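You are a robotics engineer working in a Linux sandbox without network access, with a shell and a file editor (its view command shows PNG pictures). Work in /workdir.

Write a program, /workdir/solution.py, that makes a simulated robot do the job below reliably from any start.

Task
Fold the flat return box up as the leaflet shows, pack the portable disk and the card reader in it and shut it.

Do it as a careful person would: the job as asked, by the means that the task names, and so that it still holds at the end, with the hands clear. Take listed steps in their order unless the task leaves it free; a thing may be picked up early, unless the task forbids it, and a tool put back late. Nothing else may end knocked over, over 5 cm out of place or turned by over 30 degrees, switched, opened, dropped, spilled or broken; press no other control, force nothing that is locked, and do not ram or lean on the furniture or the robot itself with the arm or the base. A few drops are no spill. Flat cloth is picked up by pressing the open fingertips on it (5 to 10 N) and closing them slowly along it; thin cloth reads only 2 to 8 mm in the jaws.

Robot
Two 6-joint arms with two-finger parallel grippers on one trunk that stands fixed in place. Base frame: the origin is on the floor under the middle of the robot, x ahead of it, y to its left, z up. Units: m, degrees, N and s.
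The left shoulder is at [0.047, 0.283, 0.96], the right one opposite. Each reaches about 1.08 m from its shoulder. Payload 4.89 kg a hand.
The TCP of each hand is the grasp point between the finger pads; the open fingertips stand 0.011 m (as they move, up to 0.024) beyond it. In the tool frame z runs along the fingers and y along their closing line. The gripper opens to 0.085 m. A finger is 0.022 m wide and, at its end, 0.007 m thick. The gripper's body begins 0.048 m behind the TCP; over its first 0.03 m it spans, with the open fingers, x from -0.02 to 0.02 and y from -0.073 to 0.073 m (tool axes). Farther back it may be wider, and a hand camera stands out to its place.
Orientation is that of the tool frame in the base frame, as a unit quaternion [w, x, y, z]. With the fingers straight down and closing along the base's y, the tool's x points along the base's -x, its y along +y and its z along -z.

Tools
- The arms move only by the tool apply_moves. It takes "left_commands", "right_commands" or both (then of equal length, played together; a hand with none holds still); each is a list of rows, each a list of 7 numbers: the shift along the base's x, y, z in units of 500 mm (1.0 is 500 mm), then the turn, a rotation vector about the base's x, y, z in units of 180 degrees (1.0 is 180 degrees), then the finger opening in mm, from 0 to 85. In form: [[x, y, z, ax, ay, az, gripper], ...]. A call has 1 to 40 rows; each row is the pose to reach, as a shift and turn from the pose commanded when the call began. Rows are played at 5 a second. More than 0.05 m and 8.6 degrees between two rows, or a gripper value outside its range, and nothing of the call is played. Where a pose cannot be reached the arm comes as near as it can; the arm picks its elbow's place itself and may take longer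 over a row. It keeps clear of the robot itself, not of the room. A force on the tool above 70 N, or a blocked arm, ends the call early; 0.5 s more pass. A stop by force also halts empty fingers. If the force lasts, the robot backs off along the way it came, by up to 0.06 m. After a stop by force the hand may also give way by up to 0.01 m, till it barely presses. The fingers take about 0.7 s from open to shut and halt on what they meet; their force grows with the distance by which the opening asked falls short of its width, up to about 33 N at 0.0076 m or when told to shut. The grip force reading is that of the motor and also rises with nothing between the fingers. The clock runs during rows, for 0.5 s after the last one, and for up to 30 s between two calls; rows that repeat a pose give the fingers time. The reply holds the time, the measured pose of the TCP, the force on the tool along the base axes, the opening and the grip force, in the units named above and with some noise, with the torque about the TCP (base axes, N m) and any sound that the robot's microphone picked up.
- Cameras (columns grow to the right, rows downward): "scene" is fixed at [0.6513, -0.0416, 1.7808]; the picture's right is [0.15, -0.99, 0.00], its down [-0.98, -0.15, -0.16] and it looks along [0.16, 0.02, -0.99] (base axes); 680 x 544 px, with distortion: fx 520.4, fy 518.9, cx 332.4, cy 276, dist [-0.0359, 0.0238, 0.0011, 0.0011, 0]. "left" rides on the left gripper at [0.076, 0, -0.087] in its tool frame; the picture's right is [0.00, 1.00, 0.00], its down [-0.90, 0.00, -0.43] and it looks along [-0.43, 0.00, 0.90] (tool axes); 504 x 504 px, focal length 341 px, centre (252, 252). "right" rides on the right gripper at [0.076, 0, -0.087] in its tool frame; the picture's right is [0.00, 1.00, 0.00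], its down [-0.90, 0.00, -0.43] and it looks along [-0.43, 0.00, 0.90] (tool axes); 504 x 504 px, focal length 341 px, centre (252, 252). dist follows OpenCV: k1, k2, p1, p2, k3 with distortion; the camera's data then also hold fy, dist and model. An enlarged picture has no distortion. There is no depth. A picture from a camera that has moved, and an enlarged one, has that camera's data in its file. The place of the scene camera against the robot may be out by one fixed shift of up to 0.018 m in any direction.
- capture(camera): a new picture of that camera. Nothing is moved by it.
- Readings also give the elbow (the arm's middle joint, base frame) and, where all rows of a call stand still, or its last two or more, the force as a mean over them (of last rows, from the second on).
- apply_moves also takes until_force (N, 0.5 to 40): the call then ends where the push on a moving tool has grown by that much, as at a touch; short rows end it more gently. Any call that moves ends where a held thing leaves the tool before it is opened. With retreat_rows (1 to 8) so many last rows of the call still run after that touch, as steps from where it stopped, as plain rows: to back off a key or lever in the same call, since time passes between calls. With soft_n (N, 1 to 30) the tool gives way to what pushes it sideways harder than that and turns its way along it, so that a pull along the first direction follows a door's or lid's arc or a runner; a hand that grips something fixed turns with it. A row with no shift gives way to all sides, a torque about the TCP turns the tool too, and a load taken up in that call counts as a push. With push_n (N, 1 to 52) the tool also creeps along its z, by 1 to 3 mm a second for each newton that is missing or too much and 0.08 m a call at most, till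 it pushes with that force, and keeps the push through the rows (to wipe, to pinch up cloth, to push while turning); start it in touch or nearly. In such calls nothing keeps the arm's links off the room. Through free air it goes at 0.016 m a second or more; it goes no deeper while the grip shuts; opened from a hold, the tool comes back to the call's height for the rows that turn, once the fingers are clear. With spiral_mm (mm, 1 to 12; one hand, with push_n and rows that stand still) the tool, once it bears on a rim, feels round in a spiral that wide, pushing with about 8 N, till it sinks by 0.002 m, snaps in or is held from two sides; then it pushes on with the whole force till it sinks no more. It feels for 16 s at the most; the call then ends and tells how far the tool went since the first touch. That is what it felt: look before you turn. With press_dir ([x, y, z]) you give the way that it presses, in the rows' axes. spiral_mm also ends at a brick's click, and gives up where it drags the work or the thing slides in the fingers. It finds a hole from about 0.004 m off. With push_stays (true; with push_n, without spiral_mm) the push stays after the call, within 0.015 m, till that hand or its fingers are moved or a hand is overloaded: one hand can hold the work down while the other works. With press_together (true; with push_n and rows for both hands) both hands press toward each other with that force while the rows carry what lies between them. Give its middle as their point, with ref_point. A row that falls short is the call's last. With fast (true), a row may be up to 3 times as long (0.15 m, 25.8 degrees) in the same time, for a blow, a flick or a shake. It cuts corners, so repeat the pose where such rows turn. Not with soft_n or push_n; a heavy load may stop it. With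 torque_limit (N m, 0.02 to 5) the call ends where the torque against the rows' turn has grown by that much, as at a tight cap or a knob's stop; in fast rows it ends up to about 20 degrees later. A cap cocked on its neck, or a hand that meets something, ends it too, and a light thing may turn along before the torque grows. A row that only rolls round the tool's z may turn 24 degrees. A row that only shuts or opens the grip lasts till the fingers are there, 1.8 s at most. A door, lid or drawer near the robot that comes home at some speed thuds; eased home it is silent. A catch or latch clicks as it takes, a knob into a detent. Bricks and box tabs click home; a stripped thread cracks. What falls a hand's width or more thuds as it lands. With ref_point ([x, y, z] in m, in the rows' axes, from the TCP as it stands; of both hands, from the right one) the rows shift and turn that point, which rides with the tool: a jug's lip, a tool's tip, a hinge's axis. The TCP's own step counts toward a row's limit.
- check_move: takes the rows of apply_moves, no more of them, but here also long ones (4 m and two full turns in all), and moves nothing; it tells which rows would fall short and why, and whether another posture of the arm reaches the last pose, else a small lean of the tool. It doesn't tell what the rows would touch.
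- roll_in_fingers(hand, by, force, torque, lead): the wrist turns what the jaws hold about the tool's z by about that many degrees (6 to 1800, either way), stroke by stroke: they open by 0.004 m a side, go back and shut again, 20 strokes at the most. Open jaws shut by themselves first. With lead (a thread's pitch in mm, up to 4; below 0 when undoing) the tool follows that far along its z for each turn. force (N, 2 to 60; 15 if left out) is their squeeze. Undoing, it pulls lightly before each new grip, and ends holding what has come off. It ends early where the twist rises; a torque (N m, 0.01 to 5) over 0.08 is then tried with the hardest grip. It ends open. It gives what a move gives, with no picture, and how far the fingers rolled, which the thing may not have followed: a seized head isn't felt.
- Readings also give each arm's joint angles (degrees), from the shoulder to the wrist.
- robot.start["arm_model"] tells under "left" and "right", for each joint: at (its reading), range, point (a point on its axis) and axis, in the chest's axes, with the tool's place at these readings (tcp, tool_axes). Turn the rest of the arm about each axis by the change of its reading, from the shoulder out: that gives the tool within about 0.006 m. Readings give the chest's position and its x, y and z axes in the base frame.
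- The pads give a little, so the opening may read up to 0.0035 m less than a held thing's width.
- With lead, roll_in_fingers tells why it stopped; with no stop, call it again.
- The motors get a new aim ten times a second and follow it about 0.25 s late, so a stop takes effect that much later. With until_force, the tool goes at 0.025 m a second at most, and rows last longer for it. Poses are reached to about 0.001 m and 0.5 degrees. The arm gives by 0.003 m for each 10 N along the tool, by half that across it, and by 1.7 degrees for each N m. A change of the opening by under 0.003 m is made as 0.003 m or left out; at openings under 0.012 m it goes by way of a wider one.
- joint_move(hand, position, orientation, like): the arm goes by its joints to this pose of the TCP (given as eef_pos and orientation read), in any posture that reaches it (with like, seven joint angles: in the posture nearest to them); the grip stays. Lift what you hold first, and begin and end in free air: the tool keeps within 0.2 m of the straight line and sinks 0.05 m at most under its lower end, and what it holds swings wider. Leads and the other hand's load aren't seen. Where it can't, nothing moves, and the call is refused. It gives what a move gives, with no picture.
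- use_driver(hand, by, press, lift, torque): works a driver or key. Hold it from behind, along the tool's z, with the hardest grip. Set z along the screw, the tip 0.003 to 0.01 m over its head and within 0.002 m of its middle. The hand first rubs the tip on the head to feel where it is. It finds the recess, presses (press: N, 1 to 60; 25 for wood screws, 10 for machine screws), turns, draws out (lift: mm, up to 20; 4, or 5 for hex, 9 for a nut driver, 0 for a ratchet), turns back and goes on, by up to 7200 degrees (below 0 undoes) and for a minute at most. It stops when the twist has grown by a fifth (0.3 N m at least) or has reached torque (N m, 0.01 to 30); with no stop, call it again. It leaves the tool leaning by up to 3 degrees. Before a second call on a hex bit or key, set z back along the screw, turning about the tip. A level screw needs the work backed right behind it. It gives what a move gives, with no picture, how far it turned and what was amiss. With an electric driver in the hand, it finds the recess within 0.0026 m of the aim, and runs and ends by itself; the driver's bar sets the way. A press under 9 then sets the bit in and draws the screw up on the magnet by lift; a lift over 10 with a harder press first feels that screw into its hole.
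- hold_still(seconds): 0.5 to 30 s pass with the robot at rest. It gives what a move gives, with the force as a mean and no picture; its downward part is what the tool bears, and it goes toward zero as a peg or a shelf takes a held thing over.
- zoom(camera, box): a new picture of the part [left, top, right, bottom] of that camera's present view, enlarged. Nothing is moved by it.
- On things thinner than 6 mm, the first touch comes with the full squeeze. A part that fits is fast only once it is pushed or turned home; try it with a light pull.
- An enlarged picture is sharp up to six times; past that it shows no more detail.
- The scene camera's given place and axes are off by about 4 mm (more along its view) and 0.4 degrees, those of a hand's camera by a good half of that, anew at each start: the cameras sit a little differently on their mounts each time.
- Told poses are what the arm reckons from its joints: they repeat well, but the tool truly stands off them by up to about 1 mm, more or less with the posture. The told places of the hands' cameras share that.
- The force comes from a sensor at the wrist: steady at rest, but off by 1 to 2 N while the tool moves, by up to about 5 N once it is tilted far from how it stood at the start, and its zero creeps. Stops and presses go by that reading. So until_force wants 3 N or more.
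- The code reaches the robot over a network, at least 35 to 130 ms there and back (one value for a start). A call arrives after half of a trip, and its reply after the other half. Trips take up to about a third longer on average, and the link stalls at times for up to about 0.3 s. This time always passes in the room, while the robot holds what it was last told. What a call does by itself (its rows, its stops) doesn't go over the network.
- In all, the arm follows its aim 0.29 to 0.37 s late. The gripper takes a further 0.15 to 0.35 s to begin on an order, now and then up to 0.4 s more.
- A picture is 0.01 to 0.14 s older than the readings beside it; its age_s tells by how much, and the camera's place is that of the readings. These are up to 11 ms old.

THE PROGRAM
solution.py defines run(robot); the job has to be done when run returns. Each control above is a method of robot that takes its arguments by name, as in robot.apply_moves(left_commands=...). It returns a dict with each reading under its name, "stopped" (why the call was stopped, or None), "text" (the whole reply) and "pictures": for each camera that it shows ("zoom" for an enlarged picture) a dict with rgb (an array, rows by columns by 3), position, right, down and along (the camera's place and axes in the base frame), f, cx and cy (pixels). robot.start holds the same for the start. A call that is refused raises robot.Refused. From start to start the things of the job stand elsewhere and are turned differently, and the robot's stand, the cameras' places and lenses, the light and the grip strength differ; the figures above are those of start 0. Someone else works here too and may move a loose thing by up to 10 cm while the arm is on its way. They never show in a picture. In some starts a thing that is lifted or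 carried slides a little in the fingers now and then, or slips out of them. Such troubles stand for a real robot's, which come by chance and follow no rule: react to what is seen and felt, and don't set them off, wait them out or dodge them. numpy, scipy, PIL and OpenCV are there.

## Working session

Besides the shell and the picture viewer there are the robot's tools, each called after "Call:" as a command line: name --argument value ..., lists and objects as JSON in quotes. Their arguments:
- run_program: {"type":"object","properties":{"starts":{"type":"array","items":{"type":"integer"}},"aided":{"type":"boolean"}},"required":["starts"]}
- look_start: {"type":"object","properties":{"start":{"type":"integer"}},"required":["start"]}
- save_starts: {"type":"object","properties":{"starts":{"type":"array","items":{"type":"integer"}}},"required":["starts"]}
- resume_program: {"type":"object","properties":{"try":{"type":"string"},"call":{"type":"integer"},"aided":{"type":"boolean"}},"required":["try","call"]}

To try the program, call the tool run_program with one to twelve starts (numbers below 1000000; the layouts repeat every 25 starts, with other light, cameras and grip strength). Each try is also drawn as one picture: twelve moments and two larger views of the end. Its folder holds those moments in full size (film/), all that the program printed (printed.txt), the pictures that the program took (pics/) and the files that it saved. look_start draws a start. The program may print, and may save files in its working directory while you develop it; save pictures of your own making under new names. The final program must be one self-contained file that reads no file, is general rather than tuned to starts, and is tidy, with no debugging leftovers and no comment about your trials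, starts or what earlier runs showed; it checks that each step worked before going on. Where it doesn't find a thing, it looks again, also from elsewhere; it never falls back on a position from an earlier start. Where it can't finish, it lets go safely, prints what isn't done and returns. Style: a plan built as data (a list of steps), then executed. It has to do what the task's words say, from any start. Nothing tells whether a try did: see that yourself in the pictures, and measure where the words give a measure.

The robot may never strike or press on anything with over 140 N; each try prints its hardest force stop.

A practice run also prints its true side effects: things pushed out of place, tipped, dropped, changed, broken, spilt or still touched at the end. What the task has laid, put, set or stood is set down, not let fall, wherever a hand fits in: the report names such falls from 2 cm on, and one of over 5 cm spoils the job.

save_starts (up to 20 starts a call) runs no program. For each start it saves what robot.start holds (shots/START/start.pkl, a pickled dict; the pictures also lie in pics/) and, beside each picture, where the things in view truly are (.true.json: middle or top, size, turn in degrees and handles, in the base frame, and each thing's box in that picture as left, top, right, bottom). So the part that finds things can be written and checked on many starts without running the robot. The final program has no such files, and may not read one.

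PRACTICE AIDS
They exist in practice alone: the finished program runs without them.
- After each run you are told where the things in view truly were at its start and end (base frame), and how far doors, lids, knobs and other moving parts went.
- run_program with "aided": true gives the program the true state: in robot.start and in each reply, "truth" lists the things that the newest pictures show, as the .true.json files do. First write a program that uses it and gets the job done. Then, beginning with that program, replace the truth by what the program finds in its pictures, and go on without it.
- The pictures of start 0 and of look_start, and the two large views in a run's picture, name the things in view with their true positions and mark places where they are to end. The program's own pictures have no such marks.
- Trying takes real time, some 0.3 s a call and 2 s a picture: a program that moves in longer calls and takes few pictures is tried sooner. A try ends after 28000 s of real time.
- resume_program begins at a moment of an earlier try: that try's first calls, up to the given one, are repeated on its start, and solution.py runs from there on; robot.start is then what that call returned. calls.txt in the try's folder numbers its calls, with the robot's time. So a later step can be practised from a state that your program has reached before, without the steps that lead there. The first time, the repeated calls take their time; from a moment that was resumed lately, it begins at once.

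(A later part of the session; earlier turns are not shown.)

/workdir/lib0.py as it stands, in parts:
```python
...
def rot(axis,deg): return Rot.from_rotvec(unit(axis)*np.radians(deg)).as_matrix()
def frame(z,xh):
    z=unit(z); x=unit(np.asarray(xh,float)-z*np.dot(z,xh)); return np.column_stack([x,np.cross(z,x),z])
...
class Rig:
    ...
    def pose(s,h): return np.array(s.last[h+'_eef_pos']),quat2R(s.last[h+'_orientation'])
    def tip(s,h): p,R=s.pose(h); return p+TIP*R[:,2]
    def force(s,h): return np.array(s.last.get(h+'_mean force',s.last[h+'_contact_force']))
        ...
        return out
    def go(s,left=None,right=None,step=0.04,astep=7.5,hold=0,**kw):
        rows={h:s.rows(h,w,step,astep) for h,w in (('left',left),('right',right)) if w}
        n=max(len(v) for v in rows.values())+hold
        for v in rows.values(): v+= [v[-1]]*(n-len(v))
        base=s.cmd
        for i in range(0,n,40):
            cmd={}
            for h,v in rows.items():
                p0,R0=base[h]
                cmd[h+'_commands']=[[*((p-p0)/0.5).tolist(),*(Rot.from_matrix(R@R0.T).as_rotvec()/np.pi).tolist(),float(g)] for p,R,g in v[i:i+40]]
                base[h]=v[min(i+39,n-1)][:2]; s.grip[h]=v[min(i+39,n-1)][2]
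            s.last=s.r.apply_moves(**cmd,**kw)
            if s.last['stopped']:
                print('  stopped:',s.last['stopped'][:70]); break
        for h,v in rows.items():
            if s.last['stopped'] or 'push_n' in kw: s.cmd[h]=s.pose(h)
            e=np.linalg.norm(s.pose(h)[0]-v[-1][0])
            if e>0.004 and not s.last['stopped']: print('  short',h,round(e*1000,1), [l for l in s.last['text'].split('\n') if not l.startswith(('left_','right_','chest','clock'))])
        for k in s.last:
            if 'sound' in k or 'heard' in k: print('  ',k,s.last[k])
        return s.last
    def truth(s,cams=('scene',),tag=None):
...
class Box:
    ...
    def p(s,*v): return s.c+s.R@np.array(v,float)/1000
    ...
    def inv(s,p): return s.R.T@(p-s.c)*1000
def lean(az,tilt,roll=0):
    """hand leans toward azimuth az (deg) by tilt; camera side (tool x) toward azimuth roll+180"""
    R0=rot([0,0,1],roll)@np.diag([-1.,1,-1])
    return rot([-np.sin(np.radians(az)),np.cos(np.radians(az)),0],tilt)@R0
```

Call:
resume_program --try "006_start0" --call 21 --aided true

```text
start 0: the program ran to its end; ended at 110 s after 35 calls; force stops 0; side effects: return box is still touched; picture: runs/007_start0/film.png
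truly, at the start (base frame, m): flat return box middle [0.817, 0.13, 0.741], turned -15.0 degrees; portable disk middle [0.735, -0.142, 0.748], turned -48.0 degrees; flat return box inside top [0.817, 0.131, 0.743], turned -15.0 degrees; card reader middle [0.958, -0.103, 0.748], turned 65.0 degrees; flat return box left back ear middle [0.728, 0.259, 0.741], turned to 0.0 degrees (shut 90.0, open 0.0); flat return box left side middle [0.702, 0.16, 0.741], turned to -0.0 degrees (shut 90.0, open 0.0); flat return box left front ear middle [0.676, 0.06, 0.741], turned to -0.0 degrees (shut 90.0, open 0.0); flat return box left lid wing middle [0.765, 0.355, 0.741], turned to 0.0 degrees (shut 90.0, open 0.0); flat return box back wall middle [0.843, 0.229, 0.741], turned to -0.0 degrees (shut 90.0, open 0.0); flat return box lid middle [0.868, 0.324, 0.741], turned to 0.0 degrees (shut 90.0, open 0.0); flat return box front wall middle [0.79, 0.03, 0.741], turned to -0.0 degrees (shut 90.0, open 0.0); flat return box wall top middle [0.783, 0.001, 0.741], turned to -0.0 degrees (shut 90.0, open 0.0); flat return box inner wall middle [0.775, -0.028, 0.741], turned to -0.0 degrees (shut 90.0, open 0.0); flat return box lid flap middle [0.891, 0.415, 0.741], turned to 0.0 degrees (shut 90.0, open 0.0); flat return box right back ear middle [0.957, 0.199, 0.741], turned to 0.0 degrees (shut 90.0, open 0.0); flat return box right side middle [0.931, 0.1, 0.741], turned to -0.0 degrees (shut 90.0, open 0.0)
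truly, at the end (base frame, m): flat return box middle [0.819, 0.129, 0.741], turned -15.0 degrees; portable disk middle [0.735, -0.142, 0.748], turned -48.0 degrees; flat return box inside top [0.819, 0.131, 0.743], turned -15.0 degrees; card reader middle [0.958, -0.103, 0.748], turned 65.0 degrees; flat return box front wall middle [0.792, 0.029, 0.741], turned to 0.0 degrees (shut 90.0, open 0.0); flat return box right side middle [0.933, 0.099, 0.742], turned to 0.1 degrees (shut 90.0, open 0.0); flat return box left side middle [0.73, 0.153, 0.768], turned to 89.9 degrees (shut 90.0, open 0.0); flat return box wall top middle [0.785, 0.001, 0.742], turned to -0.0 degrees (shut 90.0, open 0.0); flat return box inner wall middle [0.777, -0.028, 0.742], turned to -0.0 degrees (shut 90.0, open 0.0); flat return box left front ear middle [0.688, 0.064, 0.768], turned to -37.2 degrees (shut 90.0, open 0.0); flat return box left back ear middle [0.738, 0.251, 0.768], turned to -37.2 degrees (shut 90.0, open 0.0); flat return box back wall middle [0.846, 0.229, 0.742], turned to 0.0 degrees (shut 90.0, open 0.0); flat return box right back ear middle [0.959, 0.198, 0.742], turned to 0.1 degrees (shut 90.0, open 0.0); flat return box left lid wing middle [0.768, 0.355, 0.742], turned to -0.0 degrees (shut 90.0, open 0.0); flat return box lid middle [0.871, 0.324, 0.742], turned to -0.1 degrees (shut 90.0, open 0.0); flat return box right lid wing middle [0.975, 0.299, 0.742], turned to 0.0 degrees (shut 90.0, open 0.0)
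truly, parts that move: flat return box left back ear turns from 90 (shut) to 0 (open) degrees: 0 at the start, -74.4 to 0 on the way, -37.2 at the end; flat return box left side turns from 90 (shut) to 0 (open) degrees: -0 at the start, -0 to 159.9 on the way, 89.9 at the end; flat return box left front ear turns from 90 (shut) to 0 (open) degrees: -0 at the start, -74.4 to -0 on the way, -37.2 at the end; flat return box left lid wing turns from 90 (shut) to 0 (open) degrees: 0 at the start, 0 to 0 on the way, -0 at the end; flat return box back wall turns from 90 (shut) to 0 (open) degrees: -0 at the start, -0 to 0.1 on the way, 0 at the end; flat return box lid turns from 90 (shut) to 0 (open) degrees: 0 at the start, -0.1 to 0 on the way, -0.1 at the end; flat return box front wall turns from 90 (shut) to 0 (open) degrees: -0 at the start, -0 to -0 on the way, 0 at the end; flat return box wall top turns from 90 (shut) to 0 (open) degrees: -0 at the start, -0 to -0 on the way, -0 at the end
  short left 5.0 ["left joints allow a turn about the tool's z of: [260.0, -80.0]"]
L 60 [-128.2   -0.    40.9] [-8.1  0.2  5.7]
T b60 [0.819, 0.129, 0.741] -15.0 0 {'ls': 60.6}
  back [-13.3   2.3   8.3]
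T None [0.819, 0.129, 0.741] -15.0 0 {'ls': 32.6}
L 90 [-99.1  -0.4  48.5] [-3.9  1.   4.5]
T b90 [0.819, 0.129, 0.741] -15.0 0 {'ls': 88.7}
  back [-4.   0.   3.8]
T None [0.819, 0.129, 0.741] -15.0 0 {'ls': 28.3}
L 110 [-83.3  -0.3  46.4] [-2.   0.4  5.4]
T b110 [0.819, 0.129, 0.741] -15.0 0 {'ls': 107.4}
  back [-3.9  0.9  6.3]
T None [0.819, 0.129, 0.741] -15.0 0 {'ls': 51.7}
L 130 [-69.   -0.   38.7] [-1.8  0.4  3.2]
T b130 [0.819, 0.129, 0.741] -15.0 0 {'ls': 127.0}
  back [-1.2  0.2  4.4]
T None [0.819, 0.129, 0.741] -15.0 0 {'ls': 72.9}
L 150 [-59.7  -0.1  28.8] [-6.  -0.6  8.8]
T b150 [0.819, 0.129, 0.741] -15.0 0 {'ls': 142.9, 'lfe': -17.8, 'lbe': -17.8}
  back [-0.2  0.7  0.1]
T None [0.819, 0.129, 0.741] -15.0 0 {'ls': 95.1, 'lfe': -4.5, 'lbe': -4.4}
  short left 6.1 ["left joints allow a turn about the tool's z of: [260.0, -80.0]"]
L 170 [-53.2  -0.2  16.9] [-8.   1.1 17.1]
T b170 [0.819, 0.129, 0.741] -15.0 0 {'ls': 159.9, 'lfe': -74.4, 'lbe': -74.4}
  back [-0.7  0.1  0.1]
T None [0.819, 0.129, 0.741] -15.0 0 {'ls': 111.7, 'lfe': -37.3, 'lbe': -37.3}
T c [0.819, 0.129, 0.741] -15.0 0 {'ls': 90.0, 'lfe': -37.3, 'lbe': -37.3}
T d [0.819, 0.129, 0.741] -15.0 0 {'ls': 89.9, 'lfe': -37.2, 'lbe': -37.2}
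```

```bash
cd /workdir; cat > top.py <<'E'
import json,pickle,numpy as np,cv2
def proj(d,P):
    Q=P-d['position']; z=Q@d['along']; x=Q@d['right']/z; y=Q@d['down']/z
    if 'dist' in d:
        k1,k2,p1,p2,k3=d['dist']; r=x*x+y*y; s=1+k1*r+k2*r*r+k3*r**3
        x,y=x*s+2*p1*x*y+p2*(r+2*x*x),y*s+p1*(r+2*y*y)+2*p2*x*y
    return x*d['f']+d['cx'],y*d.get('fy',d['f'])+d['cy']
xs=np.arange(1.3,0.5,-0.003); ys=np.arange(0.7,-0.5,-0.003)
Y,X=np.meshgrid(ys,xs); P=np.stack([X,Y,0*X+0.74],-1)
W=np.zeros((len(xs)*5,len(ys)*5,3),np.uint8)
for s in range(25):
    d=pickle.load(open(f'shots/{s}/start.pkl','rb'))['pictures']['scene']
    u,v=proj(d,P); o=cv2.remap(d['rgb'][...,::-1].copy(),u.astype('f4'),v.astype('f4'),cv2.INTER_AREA)
    for x in (0.6,0.8,1.0): o[int((1.3-x)/0.003)]=(0,0,255)
    for y in (-0.2,0,0.2,0.4): o[:,int((0.7-y)/0.003)]=(0,0,255) if y else (0,255,255)
    cv2.putText(o,str(s),(5,25),0,0.9,(0,255,0),2)
    W[s//5*len(xs):(s//5+1)*len(xs),s%5*len(ys):(s%5+1)*len(ys)]=o
cv2.imwrite('v/top.png',W)
E
python3 top.py
```

```text
(no output)
```

View /workdir/v/top.png

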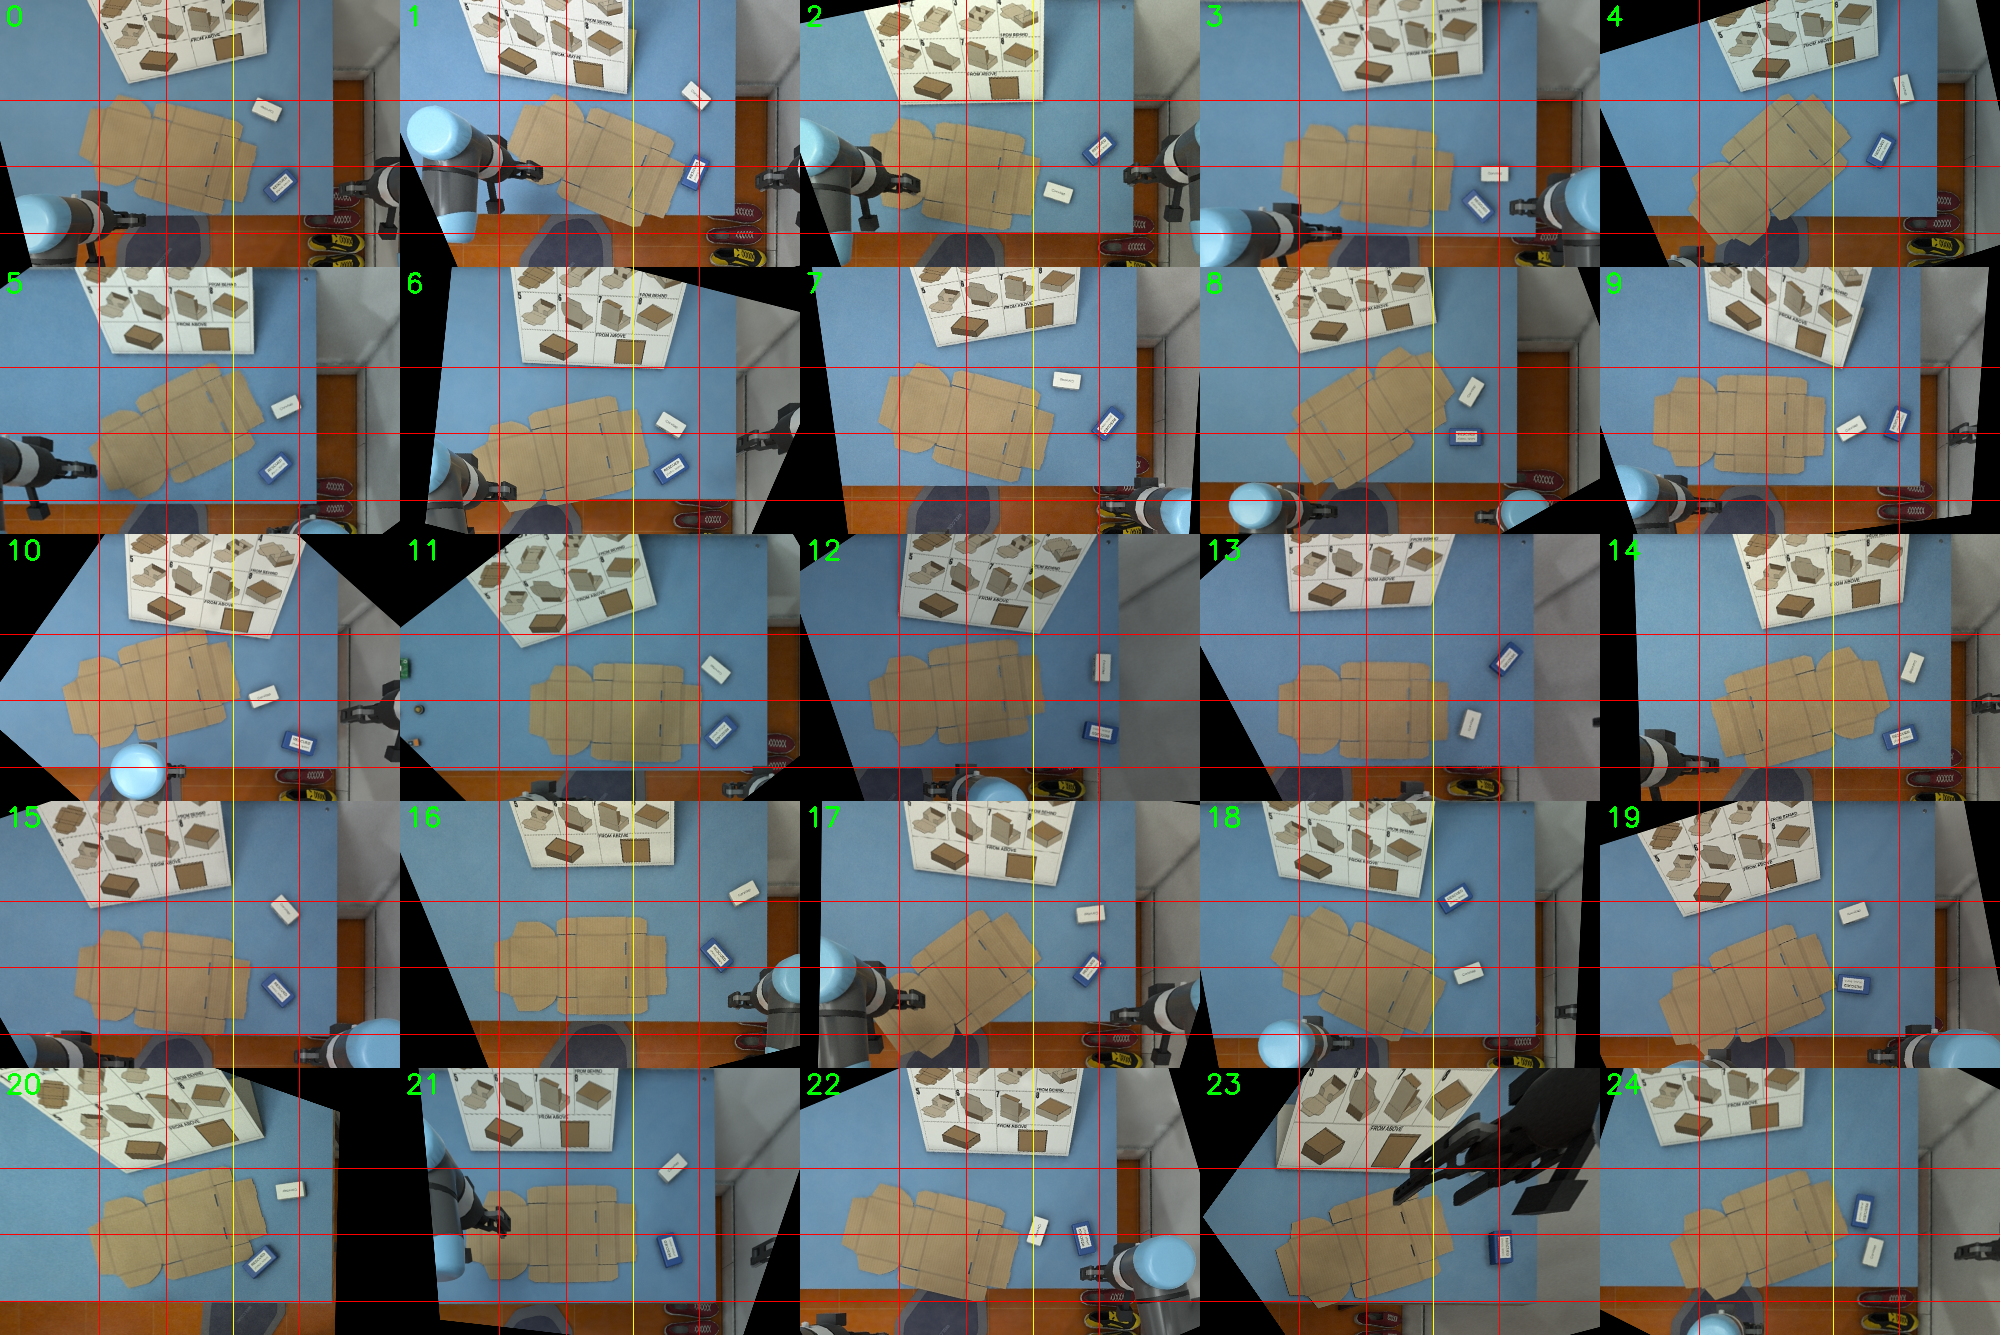

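```bash
cd /workdir; cat >> lib0.py <<'E'
PIV={'back wall':(0,76.5),'front wall':(0,-76.5),'left side':(-91.5,0),'right side':(91.5,0),'':(0,0),'inside':(0,1.6)}
FLAT={'lid':(0,129.4),'lid flap':(0,272.5),'left lid wing':(-87,201.3),'right lid wing':(87,201.3)}
def truebox(T):
    A=[];Bp=[]
    flat=all(abs(T[k]['now'])<1 for k in('back wall','lid') if k in T) and 'back wall' in T and 'lid' in T
    for k,v in {**PIV,**(FLAT if flat else {})}.items():
        if k in T: A.append(v); Bp.append((T[k].get('pivot') or T[k].get('centre') or T[k]['top'])[:2])
    A=np.array(A)/1000; Bp=np.array(Bp); a=A-A.mean(0); b=Bp-Bp.mean(0)
    yaw=np.degrees(np.arctan2((a[:,0]*b[:,1]-a[:,1]*b[:,0]).sum(),(a*b).sum()))
    c=Bp.mean(0)-rot([0,0,1],yaw)[:2,:2]@A.mean(0)
    print('   box',np.round(c*1000,1),round(yaw,1))
    return Box(c[0],c[1],yaw)
E
cat > e1.py <<'E'
def run(robot):
    g=Rig(robot)
    def shot(tag):
        r=robot.capture(camera='left'); p=r['pictures']['left']
        import pickle; pickle.dump((p,g.pose('right')),open(tag+'.pkl','wb'))
    # left camera looks along -y at the right gripper
    RL=rot([1,0,0],25.5)@frame([0,-1,0],[0,0,-1])
    RL=frame([0,-np.cos(0.445),np.sin(0.445)],[0,0,1])
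    g.go(left=[(np.array([0.66,0.14,1.06]),RL,85)],right=[(np.array([0.66,-0.12,1.0]),lean(0,0,0),0)],hold=5)
    shot('g0')
    g.go(right=[(None,lean(0,0,90),0)],hold=2); shot('g1')
    g.go(right=[(None,lean(0,0,90),85)],hold=6); shot('g2')
    g.go(left=[(np.array([0.66,0.25,1.06]),RL,85),(np.array([0.7,0.25,0.95]),lean(0,0,0),60)],right=[(np.array([0.6,-0.25,1.0]),lean(0,0,0),0)])
    B=truebox(g.truth(('scene','left'),'a'))
    R=B.R@lean(0,0,0)
    g.go(left=[(B.p(0,20,60),R,60),(B.p(0,20,4),R,60)],hold=2)
    print(B.inv(g.tip('left')),g.force('left'))
    g.go(left=[(None,None,60)],hold=8,push_n=8)
    print(B.inv(g.tip('left')),g.force('left'))
    z=B.inv(g.tip('left'))[2]
    B2=Box(0.76,0.22,0)
    g.go(left=[(B2.p(0,20,z),lean(0,0,0),60)],push_n=8,step=0.01,astep=2,hold=2)
    print(B2.inv(g.tip('left')),g.force('left'))
    g.go(left=[(B2.p(0,20,200),lean(0,0,0),60)])
    B=truebox(g.truth(('scene','left'),'b'))
E
cat lib0.py e1.py > solution.py
```

```text
(no output)
```

Call:
run_program --starts '[0]' --aided true

```text
start 0: the program ran to its end; ended at 30 s after 15 calls; force stops 0; side effects: none; picture: runs/008_start0/film.png
truly, at the start (base frame, m): flat return box middle [0.817, 0.13, 0.741], turned -15.0 degrees; portable disk middle [0.735, -0.142, 0.748], turned -48.0 degrees; flat return box inside top [0.817, 0.131, 0.743], turned -15.0 degrees; card reader middle [0.958, -0.103, 0.748], turned 65.0 degrees; flat return box left back ear middle [0.728, 0.259, 0.741], turned to 0.0 degrees (shut 90.0, open 0.0); flat return box left side middle [0.702, 0.16, 0.741], turned to -0.0 degrees (shut 90.0, open 0.0); flat return box left front ear middle [0.676, 0.06, 0.741], turned to -0.0 degrees (shut 90.0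, open 0.0); flat return box left lid wing middle [0.765, 0.355, 0.741], turned to 0.0 degrees (shut 90.0, open 0.0); flat return box back wall middle [0.843, 0.229, 0.741], turned to -0.0 degrees (shut 90.0, open 0.0); flat return box lid middle [0.868, 0.324, 0.741], turned to 0.0 degrees (shut 90.0, open 0.0); flat return box front wall middle [0.79, 0.03, 0.741], turned to -0.0 degrees (shut 90.0, open 0.0); flat return box wall top middle [0.783, 0.001, 0.741], turned to -0.0 degrees (shut 90.0, open 0.0); flat return box inner wall middle [0.775, -0.028, 0.741], turned to -0.0 degrees (shut 90.0, open 0.0); flat return box lid flap middle [0.891, 0.415, 0.741], turned to 0.0 degrees (shut 90.0, open 0.0); flat return box right back ear middle [0.957, 0.199, 0.741], turned to 0.0 degrees (shut 90.0, open 0.0); flat return box right side middle [0.931, 0.1, 0.741], turned to -0.0 degrees (shut 90.0, open 0.0)
truly, at the end (base frame, m): flat return box middle [0.816, 0.13, 0.742], turned -15.0 degrees; portable disk middle [0.735, -0.142, 0.748], turned -48.0 degrees; flat return box inside top [0.817, 0.131, 0.743], turned -15.0 degrees; card reader middle [0.958, -0.103, 0.748], turned 65.0 degrees; flat return box left back ear middle [0.728, 0.259, 0.742], turned to 0.0 degrees (shut 90.0, open 0.0); flat return box back wall middle [0.843, 0.23, 0.742], turned to 0.0 degrees (shut 90.0, open 0.0); flat return box left side middle [0.702, 0.16, 0.742], turned to 0.0 degrees (shut 90.0, open 0.0); flat return box left lid wing middle [0.765, 0.355, 0.742], turned to 0.0 degrees (shut 90.0, open 0.0); flat return box lid middle [0.868, 0.324, 0.742], turned to -0.0 degrees (shut 90.0, open 0.0); flat return box left front ear middle [0.676, 0.061, 0.742], turned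 to -0.0 degrees (shut 90.0, open 0.0); flat return box right back ear middle [0.957, 0.199, 0.742], turned to 0.0 degrees (shut 90.0, open 0.0); flat return box front wall middle [0.79, 0.03, 0.742], turned to -0.0 degrees (shut 90.0, open 0.0); flat return box lid flap middle [0.891, 0.415, 0.741], turned to -0.0 degrees (shut 90.0, open 0.0); flat return box right lid wing middle [0.972, 0.3, 0.742], turned to -0.0 degrees (shut 90.0, open 0.0); flat return box right side middle [0.931, 0.1, 0.742], turned to 0.0 degrees (shut 90.0, open 0.0); flat return box wall top middle [0.783, 0.001, 0.742], turned to -0.0 degrees (shut 90.0, open 0.0)
truly, parts that move: flat return box left back ear turns from 90 (shut) to 0 (open) degrees: 0 at the start, 0 to 0 on the way, 0 at the end; flat return box left side turns from 90 (shut) to 0 (open) degrees: -0 at the start, -0 to -0 on the way, 0 at the end; flat return box left front ear turns from 90 (shut) to 0 (open) degrees: -0 at the start, -0 to -0 on the way, -0 at the end; flat return box left lid wing turns from 90 (shut) to 0 (open) degrees: 0 at the start, 0 to 0 on the way, 0 at the end; flat return box back wall turns from 90 (shut) to 0 (open) degrees: -0 at the start, -0 to -0 on the way, 0 at the end; flat return box lid turns from 90 (shut) to 0 (open) degrees: 0 at the start, 0 to 0 on the way, -0 at the end; flat return box front wall turns from 90 (shut) to 0 (open) degrees: -0 at the start, -0 to -0 on the way, -0 at the end; flat return box wall top turns from 90 (shut) to 0 (open) degrees: -0 at the start, -0 to -0 on the way, -0 at the end
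T a [0.817, 0.13, 0.741] -15.0 0 {}
   box [816.6 129.6] -14.8
[-0.2 19.8  3.9] [-0.1  0.1  0.6]
  short left 6.6 ["left joints allow a turn about the tool's z of: [170.0, -180.0]"]
[ 0.  19.9 -2.6] [-2.1  1.1  6.1]
[ 1.3 18.7 -2.8] [ 2.7 -3.6  7.9]
  short left 4.4 ["left joints allow a turn about the tool's z of: [170.0, -170.0]"]
T b [0.816, 0.13, 0.742] -15.0 0 {}
   box [816.4 129.8] -14.7
```

```bash
cd /workdir; cat > gp.py <<'E'
import pickle,numpy as np,cv2
from top_ import proj
outs=[]
for t,ax in (('g0',0),('g1',1),('g2',1)):
    p,(tcp,R)=pickle.load(open(f'runs/008_start0/{t}.pkl','rb'))
    S=2.5
    A,Z=np.meshgrid(np.arange(-110,110,1/S),np.arange(-200,40,1/S))
    P=tcp+(A[...,None]*R[:,ax]+Z[...,None]*R[:,2])/1000
    u,v=proj(p,P); o=cv2.remap(p['rgb'][...,::-1].copy(),u.astype('f4'),v.astype('f4'),cv2.INTER_CUBIC)
    o=(255*(o/255.)**0.6).astype('u1')
    for a in range(-100,101,20): o[::3,int((a+110)*S)]=(0,0,255); cv2.putText(o,str(a),(int((a+110)*S)-12,12),0,0.4,(0,255,255))
    for z in range(-180,31,20): o[int((z+200)*S),::3]=(0,0,255); cv2.putText(o,str(z),(0,int((z+200)*S)),0,0.4,(0,255,255))
    outs.append(o)
cv2.imwrite('v/g.png',np.hstack(outs))
E
head -8 top.py > top_.py; python3 gp.py
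```

```text
(no output)
```

View /workdir/v/g.png

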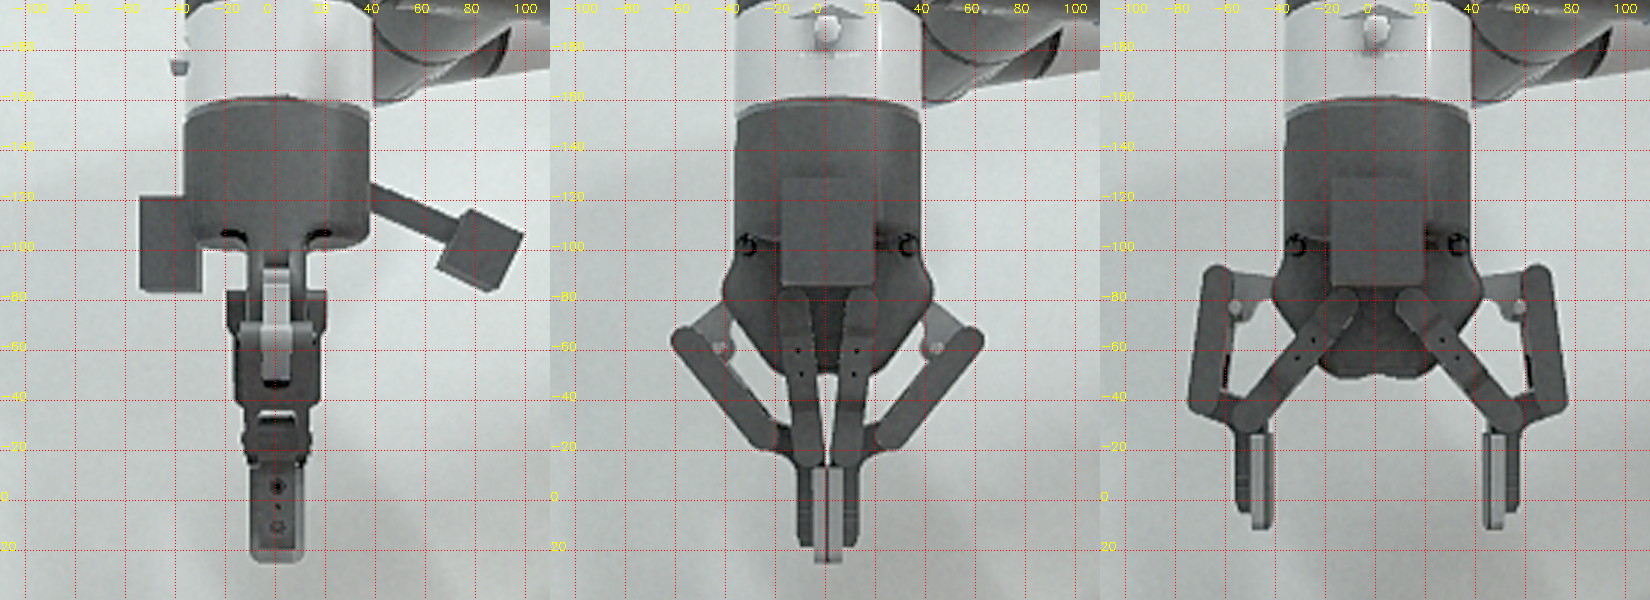

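```bash
cd /workdir; cat > ops.py <<'E'
UP=np.array([0,0,1.])
def fmt(v): return '['+' '.join(f'{x:.1f}' for x in v)+']'
def say(g,B,h,tag=''): print('  ',tag,h[0],fmt(B.inv(g.tip(h))),'F',fmt(B.R.T@g.force(h)))
def hold(g,B,h,xy,az,tilt=40,force=16,z0=3):
    R=B.R@lean(az,tilt,az); zt=z0+11*np.sin(np.radians(tilt))
    g.go(**{h:[(B.p(*xy,130),R,0),(B.p(*xy,zt+3),R,0)]})
    g.go(**{h:[(None,None,0)]},hold=9,push_n=force,push_stays=True,press_dir=[0,0,-1])
    say(g,B,h,'hold')
def release(g,h,dz=0.13):
    g.cmd[h]=g.pose(h)
    g.go(**{h:[(g.tip(h)+UP*dz,)]})
def lift_fold(g,B,h,hinge,out,width,top,R,rr=None,marks=(),touch=True,z=0.0):
    """hinge: box-frame xy; out: unit xy from the hinge to the free edge"""
    hinge=np.r_[hinge,1.5]; out=np.r_[out,0.]; rr=rr or width-11
    def at(r,a,off=0):
        a=np.radians(a); return hinge+out*(r*np.cos(a)+off*np.sin(a)+11)+UP*(r*np.sin(a)-off*np.cos(a))
    s=hinge+out*(width+11+7); s[2]=0
    g.go(**{h:[(B.p(*s+UP*120),R,0),(B.p(*s+UP*5),R,0)]})
    if touch:
        g.go(**{h:[(B.p(*s-UP*4),R,0)]},until_force=3,step=0.0015)
        z=B.inv(g.tip(h))[2]; say(g,B,h,'table')
    s[2]=z+0.8
    g.go(**{h:[(B.p(*s),R,0)]},hold=1)
    g.go(**{h:[(B.p(*s-out*12),R,0)]},until_force=4,step=0.0015)
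    say(g,B,h,'edge')
    t=B.inv(g.tip(h)); t[2]=s[2]
    pre=1.2
    way=[t-out*pre]*2+[t-out*(pre*(1-max(0,a-20)/20)+width*(1-np.cos(np.radians(a))))+UP*width*np.sin(np.radians(a)) for a in np.arange(4,41,4)]
    g.go(**{h:[(B.p(*w),R,0) for w in way]},step=0.006)
    say(g,B,h,'lifted')
    z0=way[-1][2]; way=[]
    for a in np.arange(45,91,7.5):
        p=at(width,a,1.5); p[2]=z0+(rr+1.5-z0)*(a-40)/50; way.append(p)
    g.go(**{h:[(B.p(*w),R,0) for w in way]},step=0.01)
    a0=90
    for m in list(marks)+[top]:
        g.go(**{h:[(B.p(*at(rr,a,1.5)),R,0) for a in np.linspace(a0,m,int((m-a0)/7)+2)[1:]]},step=0.01,hold=2)
        say(g,B,h,f'at {m}'); a0=m
    g.go(**{h:[(B.p(*at(rr,a,1.5)),R,0) for a in np.arange(top-10,75,-12)]+[(B.p(*at(rr,80,1.5)+UP*80),R,0)]},step=0.02)
E
cat > e1.py <<'E'
def run(robot):
    g=Rig(robot); B=Box(0.8166,0.1296,-14.8)
    hold(g,B,'right',(15,-35),-100)
    lift_fold(g,B,'left',(-91.5,25),(-1,0),53.5,155,B.R@lean(0,0,0),marks=(130,140,148))
    release(g,'right')
    g.go(right=[(np.array([0.65,-0.2,0.95]),lean(0,0,0))])
    B=truebox(g.truth(('scene','left'),'a'))
    R=B.R@lean(0,0,90)
    g.go(left=[(B.p(-91.5,30,110),R,40),(B.p(-91.5,30,22),R,40),(None,None,0)],hold=3)
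    say(g,B,'left','pinch'); print(g.last['left_finger_gap'])
    B2=Box(0.76,0.22,0)
    g.go(left=[(B2.p(-91.5,30,22.5),lean(0,0,90),0)],step=0.015,astep=3,hold=2)
    say(g,B2,'left','moved')
    g.go(left=[(None,None,40)],hold=2)
    release(g,'left',0.15)
    B=truebox(g.truth(('scene','left'),'b'))
    hold(g,B,'right',(-15,-35),-100)
    lift_fold(g,B,'left',(91.5,25),(1,0),53.5,150,B.R@lean(0,0,0),marks=(130,140))
    B=truebox(g.truth(('scene','left','right'),'c'))
E
cat > mont.py <<'E'
import sys,glob
from PIL import Image
d=sorted(glob.glob('runs/*'))[-1] if sys.argv[1]=='-' else glob.glob(f'runs/{sys.argv[1]}*')[0]
fs=[f for a in sys.argv[2:] for f in sorted(glob.glob(f'{d}/{a}.png'))]
n=min(3,len(fs)) if len(fs)!=4 else 2; H=460
ims=[Image.open(f).convert('RGB') for f in fs]; ims=[i.resize((i.width*H//i.height,H),Image.LANCZOS) for i in ims]
w=max(i.width for i in ims)
W=Image.new('RGB',(w*n,H*((len(fs)+n-1)//n)))
for k,i in enumerate(ims): W.paste(i,(k%n*w,k//n*H))
W.save('v/m.png'); print([f.split('/')[-1] for f in fs])
E
cat lib0.py ops.py e1.py > solution.py
```

```text
(no output)
```

Call:
run_program --starts '[0]' --aided true

```text
start 0: the program ran to its end; ended at 86 s after 38 calls; force stops 0; side effects: return box is still touched; picture: runs/009_start0/film.png
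truly, at the start (base frame, m): flat return box middle [0.817, 0.13, 0.741], turned -15.0 degrees; portable disk middle [0.735, -0.142, 0.748], turned -48.0 degrees; flat return box inside top [0.817, 0.131, 0.743], turned -15.0 degrees; card reader middle [0.958, -0.103, 0.748], turned 65.0 degrees; flat return box left back ear middle [0.728, 0.259, 0.741], turned to 0.0 degrees (shut 90.0, open 0.0); flat return box left side middle [0.702, 0.16, 0.741], turned to -0.0 degrees (shut 90.0, open 0.0); flat return box left front ear middle [0.676, 0.06, 0.741], turned to -0.0 degrees (shut 90.0, open 0.0); flat return box left lid wing middle [0.765, 0.355, 0.741], turned to 0.0 degrees (shut 90.0, open 0.0); flat return box back wall middle [0.843, 0.229, 0.741], turned to -0.0 degrees (shut 90.0, open 0.0); flat return box lid middle [0.868, 0.324, 0.741], turned to 0.0 degrees (shut 90.0, open 0.0); flat return box front wall middle [0.79, 0.03, 0.741], turned to -0.0 degrees (shut 90.0, open 0.0); flat return box wall top middle [0.783, 0.001, 0.741], turned to -0.0 degrees (shut 90.0, open 0.0); flat return box inner wall middle [0.775, -0.028, 0.741], turned to -0.0 degrees (shut 90.0, open 0.0); flat return box lid flap middle [0.891, 0.415, 0.741], turned to 0.0 degrees (shut 90.0, open 0.0); flat return box right back ear middle [0.957, 0.199, 0.741], turned to 0.0 degrees (shut 90.0, open 0.0); flat return box right side middle [0.931, 0.1, 0.741], turned to -0.0 degrees (shut 90.0, open 0.0)
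truly, at the end (base frame, m): flat return box middle [0.817, 0.13, 0.741], turned -15.0 degrees; portable disk middle [0.735, -0.142, 0.748], turned -48.0 degrees; flat return box inside top [0.817, 0.131, 0.743], turned -15.0 degrees; card reader middle [0.958, -0.103, 0.748], turned 65.0 degrees; flat return box front wall middle [0.79, 0.03, 0.741], turned to 0.0 degrees (shut 90.0, open 0.0); flat return box wall top middle [0.783, 0.001, 0.742], turned to -0.0 degrees (shut 90.0, open 0.0); flat return box left side middle [0.702, 0.16, 0.742], turned to 0.6 degrees (shut 90.0, open 0.0); flat return box left front ear middle [0.677, 0.06, 0.742], turned to 0.0 degrees (shut 90.0, open 0.0); flat return box inner wall middle [0.775, -0.028, 0.742], turned to -0.0 degrees (shut 90.0, open 0.0); flat return box right side middle [0.931, 0.1, 0.741], turned to 0.0 degrees (shut 90.0, open 0.0); flat return box right front ear middle [0.905, 0.0, 0.742], turned to 0.0 degrees (shut 90.0, open 0.0); flat return box back wall middle [0.843, 0.23, 0.741], turned to 0.0 degrees (shut 90.0, open 0.0); flat return box left back ear middle [0.729, 0.259, 0.742], turned to 0.0 degrees (shut 90.0, open 0.0); flat return box right back ear middle [0.957, 0.199, 0.742], turned to 0.0 degrees (shut 90.0, open 0.0); flat return box lid middle [0.868, 0.324, 0.742], turned to -0.0 degrees (shut 90.0, open 0.0); flat return box right lid wing middle [0.972, 0.3, 0.742], turned to 0.0 degrees (shut 90.0, open 0.0)
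truly, parts that move: flat return box left back ear turns from 90 (shut) to 0 (open) degrees: 0 at the start, 0 to 0 on the way, 0 at the end; flat return box left side turns from 90 (shut) to 0 (open) degrees: -0 at the start, -0 to 0.6 on the way, 0.6 at the end; flat return box left front ear turns from 90 (shut) to 0 (open) degrees: -0 at the start, -0 to -0 on the way, 0 at the end; flat return box left lid wing turns from 90 (shut) to 0 (open) degrees: 0 at the start, 0 to 0 on the way, 0 at the end; flat return box back wall turns from 90 (shut) to 0 (open) degrees: -0 at the start, -0 to -0 on the way, 0 at the end; flat return box lid turns from 90 (shut) to 0 (open) degrees: 0 at the start, 0 to 0 on the way, -0 at the end; flat return box front wall turns from 90 (shut) to 0 (open) degrees: -0 at the start, -0 to -0 on the way, 0 at the end; flat return box wall top turns from 90 (shut) to 0 (open) degrees: -0 at the start, -0 to -0 on the way, -0 at the end
5.0 -34.6 9.7] F [-0.2 -1.0 12.9]
  stopped: stopped in row 7 (left hand): the force on the tool changed by as much
   table l [-163.6 24.9 -0.1] F [-0.0 0.9 0.6]
  stopped: stopped in row 9 (left hand): the force on the tool changed by as much
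   edge l [-155.4 24.6 0.6] F [-0.6 0.5 -0.1]
   lifted l [-142.7 25.5 35.3] F [-0.5 0.2 0.2]
   at 130 l [-75.9 26.0 35.0] F [-0.3 0.4 0.4]
   at 140 l [-71.0 25.2 29.8] F [-0.3 -0.0 0.4]
   at 148 l [-67.2 25.5 25.7] F [-0.5 0.3 0.5]
   at 155 l [-64.7 26.0 20.5] F [-0.5 0.0 0.6]
  short right 9.5 ["right joints allow a turn about the tool's z of: [30.0, -310.0]"]
  short right 8.4 ["right joints allow a turn about the tool's z of: [160.0, -180.0]"]
T a [0.817, 0.13, 0.741] -15.0 0 {'ls': 0.6}
   box [816.6 129.7] -14.8
   pinch l [-90.9 30.7 21.4] F [-0.2 0.1 0.3]
0.0
   moved l [-90.8 30.5 21.8] F [-0.1 0.1 0.1]
T b [0.817, 0.13, 0.741] -15.0 0 {'ls': 0.6}
   box [816.6 129.7] -14.8
   hold r [-14.5 -34.6 9.5] F [0.4 -0.5 15.2]
  short left 138.6 ['left hand out of reach, approached as far as the arm can: row 12 (row 12: joint 3 at its end (1 is at the shoulder); short by 0.012 m and 3.0 degrees)', "left joints allow a turn about the tool's z of: [180.0, -160.0]"]
  short left 138.7 ["left joints allow a turn about the tool's z of: [180.0, -160.0]"]
   table l [102.7 34.6 120.5] F [-0.0 0.5 0.1]
  short left 65.5 ['left hand out of reach, approached as far as the arm can: row 1 (row 1: joint 3 at its end (1 is at the shoulder); short by 0.011 m and 0.0 degrees)', "left joints allow a turn about the tool's z of: [180.0, -160.0]"]
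  short left 65.7 ["left joints allow a turn about the tool's z of: [180.0, -160.0]"]
   edge l [89.1 34.3 140.5] F [-0.1 0.4 -0.1]
  short left 65.9 ["left joints allow a turn about the tool's z of: [180.0, -160.0]"]
   lifted l [14.6 43.9 175.0] F [-0.3 0.7 0.0]
  short left 65.7 ["left joints allow a turn about the tool's z of: [180.0, -160.0]"]
  short left 65.3 ["left joints allow a turn about the tool's z of: [180.0, -160.0]"]
   at 130 l [15.1 34.0 54.9] F [0.1 0.3 0.2]
  short left 65.7 ["left joints allow a turn about the tool's z of: [180.0, -160.0]"]
   at 140 l [9.1 34.4 49.3] F [0.3 0.3 0.2]
  short left 65.7 ["left joints allow a turn about the tool's z of: [180.0, -160.0]"]
   at 150 l [4.9 34.7 43.8] F [0.2 0.4 0.3]
  short left 66.0 ["left joints allow a turn about the tool's z of: [180.0, -160.0]"]
T c [0.817, 0.13, 0.741] -15.0 0 {'ls': 0.6}
   box [816.6 129.7] -14.8
```

```bash
cd /workdir; python3 - <<'E'
s=open('ops.py').read()
s=s.replace("""    g.go(**{h:[(g.tip(h)+UP*dz,)]})
""","""    g.go(**{h:[(g.tip(h)+UP*dz,)]},quiet=True); g.cmd[h]=g.pose(h)
""")
open('ops.py','w').write(s)
s=open('lib0.py').read()
s=s.replace("hold=0,**kw","hold=0,quiet=False,**kw").replace("if e>0.004 and not s.last['stopped']: print(","if e>0.006 and not s.last['stopped'] and not quiet and not kw: print(")
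s=s.replace("print('  stopped:',s.last['stopped'][:70]); break","""
                if 'as much as was asked' not in s.last['stopped']: print('  stopped:',s.last['stopped'][:150])
                break""")
s=s.replace("'chest','clock'))])","'chest','clock','left joints','right joints'))])\n            if e>0.02 and not s.last['stopped'] and not kw: raise RuntimeError('short')")
open('lib0.py','w').write(s)
E
cat > e1.py <<'E'
def run(robot):
    g=Rig(robot); B=Box(0.8166,0.1296,-14.8)
    hold(g,B,'right',(15,-35),-100,force=20)
    for roll,half in ((0,11),(90,6)):
        R=B.R@lean(0,0,roll); x0=-145-half
        g.go(left=[(B.p(x0-5,25,100),R,0),(B.p(x0-5,25,5),R,0)],hold=2)
        g.cmd['left']=g.pose('left')
        for z in (1.5,1,0.5,0,-0.5,-1):
            g.go(left=[(B.p(x0-5,25,z),R,0)],hold=3); say(g,B,'left',f'z{z}')
        for z in (0.8,0.0):
            for pre in (1.5,2.5,3.5):
                g.go(left=[(B.p(x0-5,25,z),R,0),(B.p(x0+pre,25,z),R,0)],hold=3,step=0.002); f=B.R.T@g.force('left'); p=B.inv(g.tip('left'))
                g.go(left=[(B.p(x0+pre+0.5,25,z+7),R,0)],hold=3,step=0.002)
                T={t['name'][16:]:t for t in robot.capture(camera='scene')['truth']}
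                print(roll,z,pre,fmt(p),fmt(f),fmt(B.R.T@g.force('left')),T.get('left side',{}).get('now'),T.get('left front ear',{}).get('centre'))
                g.go(left=[(B.p(x0-5,25,z+7),R,0)])
E
cat lib0.py ops.py e1.py > solution.py
```

```text
(no output)
```

Call:
run_program --starts '[0]' --aided true

```text
start 0: the program ran to its end; ended at 110 s after 64 calls; force stops 0; side effects: return box is still touched; picture: runs/010_start0/film.png
truly, at the start (base frame, m): flat return box middle [0.817, 0.13, 0.741], turned -15.0 degrees; portable disk middle [0.735, -0.142, 0.748], turned -48.0 degrees; flat return box inside top [0.817, 0.131, 0.743], turned -15.0 degrees; card reader middle [0.958, -0.103, 0.748], turned 65.0 degrees; flat return box left back ear middle [0.728, 0.259, 0.741], turned to 0.0 degrees (shut 90.0, open 0.0); flat return box left side middle [0.702, 0.16, 0.741], turned to -0.0 degrees (shut 90.0, open 0.0); flat return box left front ear middle [0.676, 0.06, 0.741], turned to -0.0 degrees (shut 90.0, open 0.0); flat return box left lid wing middle [0.765, 0.355, 0.741], turned to 0.0 degrees (shut 90.0, open 0.0); flat return box back wall middle [0.843, 0.229, 0.741], turned to -0.0 degrees (shut 90.0, open 0.0); flat return box lid middle [0.868, 0.324, 0.741], turned to 0.0 degrees (shut 90.0, open 0.0); flat return box front wall middle [0.79, 0.03, 0.741], turned to -0.0 degrees (shut 90.0, open 0.0); flat return box wall top middle [0.783, 0.001, 0.741], turned to -0.0 degrees (shut 90.0, open 0.0); flat return box inner wall middle [0.775, -0.028, 0.741], turned to -0.0 degrees (shut 90.0, open 0.0); flat return box lid flap middle [0.891, 0.415, 0.741], turned to 0.0 degrees (shut 90.0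, open 0.0); flat return box right back ear middle [0.957, 0.199, 0.741], turned to 0.0 degrees (shut 90.0, open 0.0); flat return box right side middle [0.931, 0.1, 0.741], turned to -0.0 degrees (shut 90.0, open 0.0)
truly, at the end (base frame, m): flat return box middle [0.818, 0.13, 0.741], turned -15.0 degrees; portable disk middle [0.735, -0.142, 0.748], turned -48.0 degrees; flat return box inside top [0.818, 0.131, 0.743], turned -15.0 degrees; card reader middle [0.958, -0.103, 0.748], turned 65.0 degrees; flat return box left side middle [0.703, 0.16, 0.742], turned to 0.4 degrees (shut 90.0, open 0.0); flat return box front wall middle [0.791, 0.03, 0.741], turned to 0.0 degrees (shut 90.0, open 0.0); flat return box wall top middle [0.784, 0.001, 0.742], turned to -0.0 degrees (shut 90.0, open 0.0); flat return box left back ear middle [0.73, 0.259, 0.742], turned to 0.0 degrees (shut 90.0, open 0.0); flat return box inner wall middle [0.776, -0.028, 0.742], turned to -0.0 degrees (shut 90.0, open 0.0); flat return box right side middle [0.932, 0.099, 0.741], turned to 0.0 degrees (shut 90.0, open 0.0); flat return box right front ear middle [0.905, 0.0, 0.742], turned to 0.0 degrees (shut 90.0, open 0.0); flat return box left front ear middle [0.677, 0.061, 0.742], turned to 0.0 degrees (shut 90.0, open 0.0); flat return box back wall middle [0.844, 0.229, 0.741], turned to 0.0 degrees (shut 90.0, open 0.0); flat return box right back ear middle [0.958, 0.198, 0.742], turned to 0.0 degrees (shut 90.0, open 0.0); flat return box left lid wing middle [0.766, 0.355, 0.742], turned to -0.0 degrees (shut 90.0, open 0.0); flat return box lid middle [0.869, 0.324, 0.742], turned to -0.0 degrees (shut 90.0, open 0.0)
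truly, parts that move: flat return box left back ear turns from 90 (shut) to 0 (open) degrees: 0 at the start, 0 to 0 on the way, 0 at the end; flat return box left side turns from 90 (shut) to 0 (open) degrees: -0 at the start, -0 to 7.4 on the way, 0.4 at the end; flat return box left front ear turns from 90 (shut) to 0 (open) degrees: -0 at the start, -0 to -0 on the way, 0 at the end; flat return box left lid wing turns from 90 (shut) to 0 (open) degrees: 0 at the start, 0 to 0 on the way, -0 at the end; flat return box back wall turns from 90 (shut) to 0 (open) degrees: -0 at the start, -0 to -0 on the way, 0 at the end; flat return box lid turns from 90 (shut) to 0 (open) degrees: 0 at the start, 0 to 0 on the way, -0 at the end; flat return box front wall turns from 90 (shut) to 0 (open) degrees: -0 at the start, -0 to -0 on the way, 0 at the end; flat return box wall top turns from 90 (shut) to 0 (open) degrees: -0 at the start, -0 to -0 on the way, -0 at the end
   hold r [15.2 -34.6 9.6] F [-1.1 -1.7 16.0]
   z1.5 l [-161.0 25.2 1.2] F [-0.1 0.5 0.9]
   z1 l [-160.6 25.5 0.6] F [-0.3 0.1 1.0]
   z0.5 l [-161.1 25.4 0.1] F [-0.1 0.2 0.9]
   z0 l [-161.0 25.4 0.1] F [-0.1 0.3 0.8]
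   z-0.5 l [-160.5 25.4 -0.2] F [0.7 0.6 2.1]
   z-1 l [-160.5 25.4 -0.2] F [1.1 0.9 2.6]
0 0.8 1.5 [-155.3 25.0 0.0] [-3.7 0.7 1.7] [-4.0 0.5 -1.4] 5.4 [0.677, 0.06, 0.744]
0 0.8 2.5 [-155.2 25.5 0.0] [-5.7 0.3 0.9] [-5.0 1.1 -1.5] 7.4 [0.677, 0.06, 0.745]
0 0.8 3.5 [-154.8 25.4 0.4] [-7.5 0.7 1.7] [-7.0 0.8 -1.5] 6.3 [0.677, 0.06, 0.744]
0 0.0 1.5 [-154.7 25.2 -0.2] [-3.4 0.6 3.0] [-3.9 0.2 -1.4] 4.7 [0.677, 0.061, 0.744]
0 0.0 2.5 [-154.7 25.5 0.0] [-6.0 1.0 3.3] [-4.1 1.3 -1.6] 5.9 [0.677, 0.061, 0.744]
0 0.0 3.5 [-154.7 25.5 -0.4] [-8.2 2.4 4.6] [-8.0 1.4 -1.6] 6.0 [0.677, 0.061, 0.744]
   z1.5 l [-156.1 25.2 1.7] F [-0.0 0.2 0.4]
   z1 l [-155.5 25.2 1.1] F [-0.1 0.1 0.1]
   z0.5 l [-155.5 25.2 1.1] F [-0.2 -0.0 0.1]
   z0 l [-155.8 25.3 0.8] F [-0.3 0.3 0.1]
   z-0.5 l [-155.2 25.4 0.0] F [-0.3 0.5 0.3]
   z-1 l [-155.4 25.3 -0.2] F [0.3 1.0 1.7]
90 0.8 1.5 [-149.3 25.4 0.5] [-0.8 0.4 0.2] [-0.0 0.8 -0.3] 1.1 [0.677, 0.061, 0.742]
90 0.8 2.5 [-149.0 25.4 -0.1] [-4.4 0.5 0.4] [-4.7 1.6 -2.1] 7.2 [0.677, 0.061, 0.745]
90 0.8 3.5 [-147.2 25.3 2.3] [-3.3 0.5 4.1] [-0.3 0.2 -0.5] 0.0 [0.677, 0.061, 0.742]
90 0.0 1.5 [-149.5 25.2 -0.2] [-2.1 0.5 2.3] [-0.4 0.5 -0.4] 0.8 [0.677, 0.061, 0.742]
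90 0.0 2.5 [-149.3 25.2 -0.1] [-3.4 0.8 0.6] [-4.6 1.4 -1.6] 6.1 [0.677, 0.061, 0.744]
90 0.0 3.5 [-148.8 25.1 -0.2] [-7.4 0.3 3.5] [-5.4 1.2 -1.8] 6.2 [0.677, 0.061, 0.744]
```

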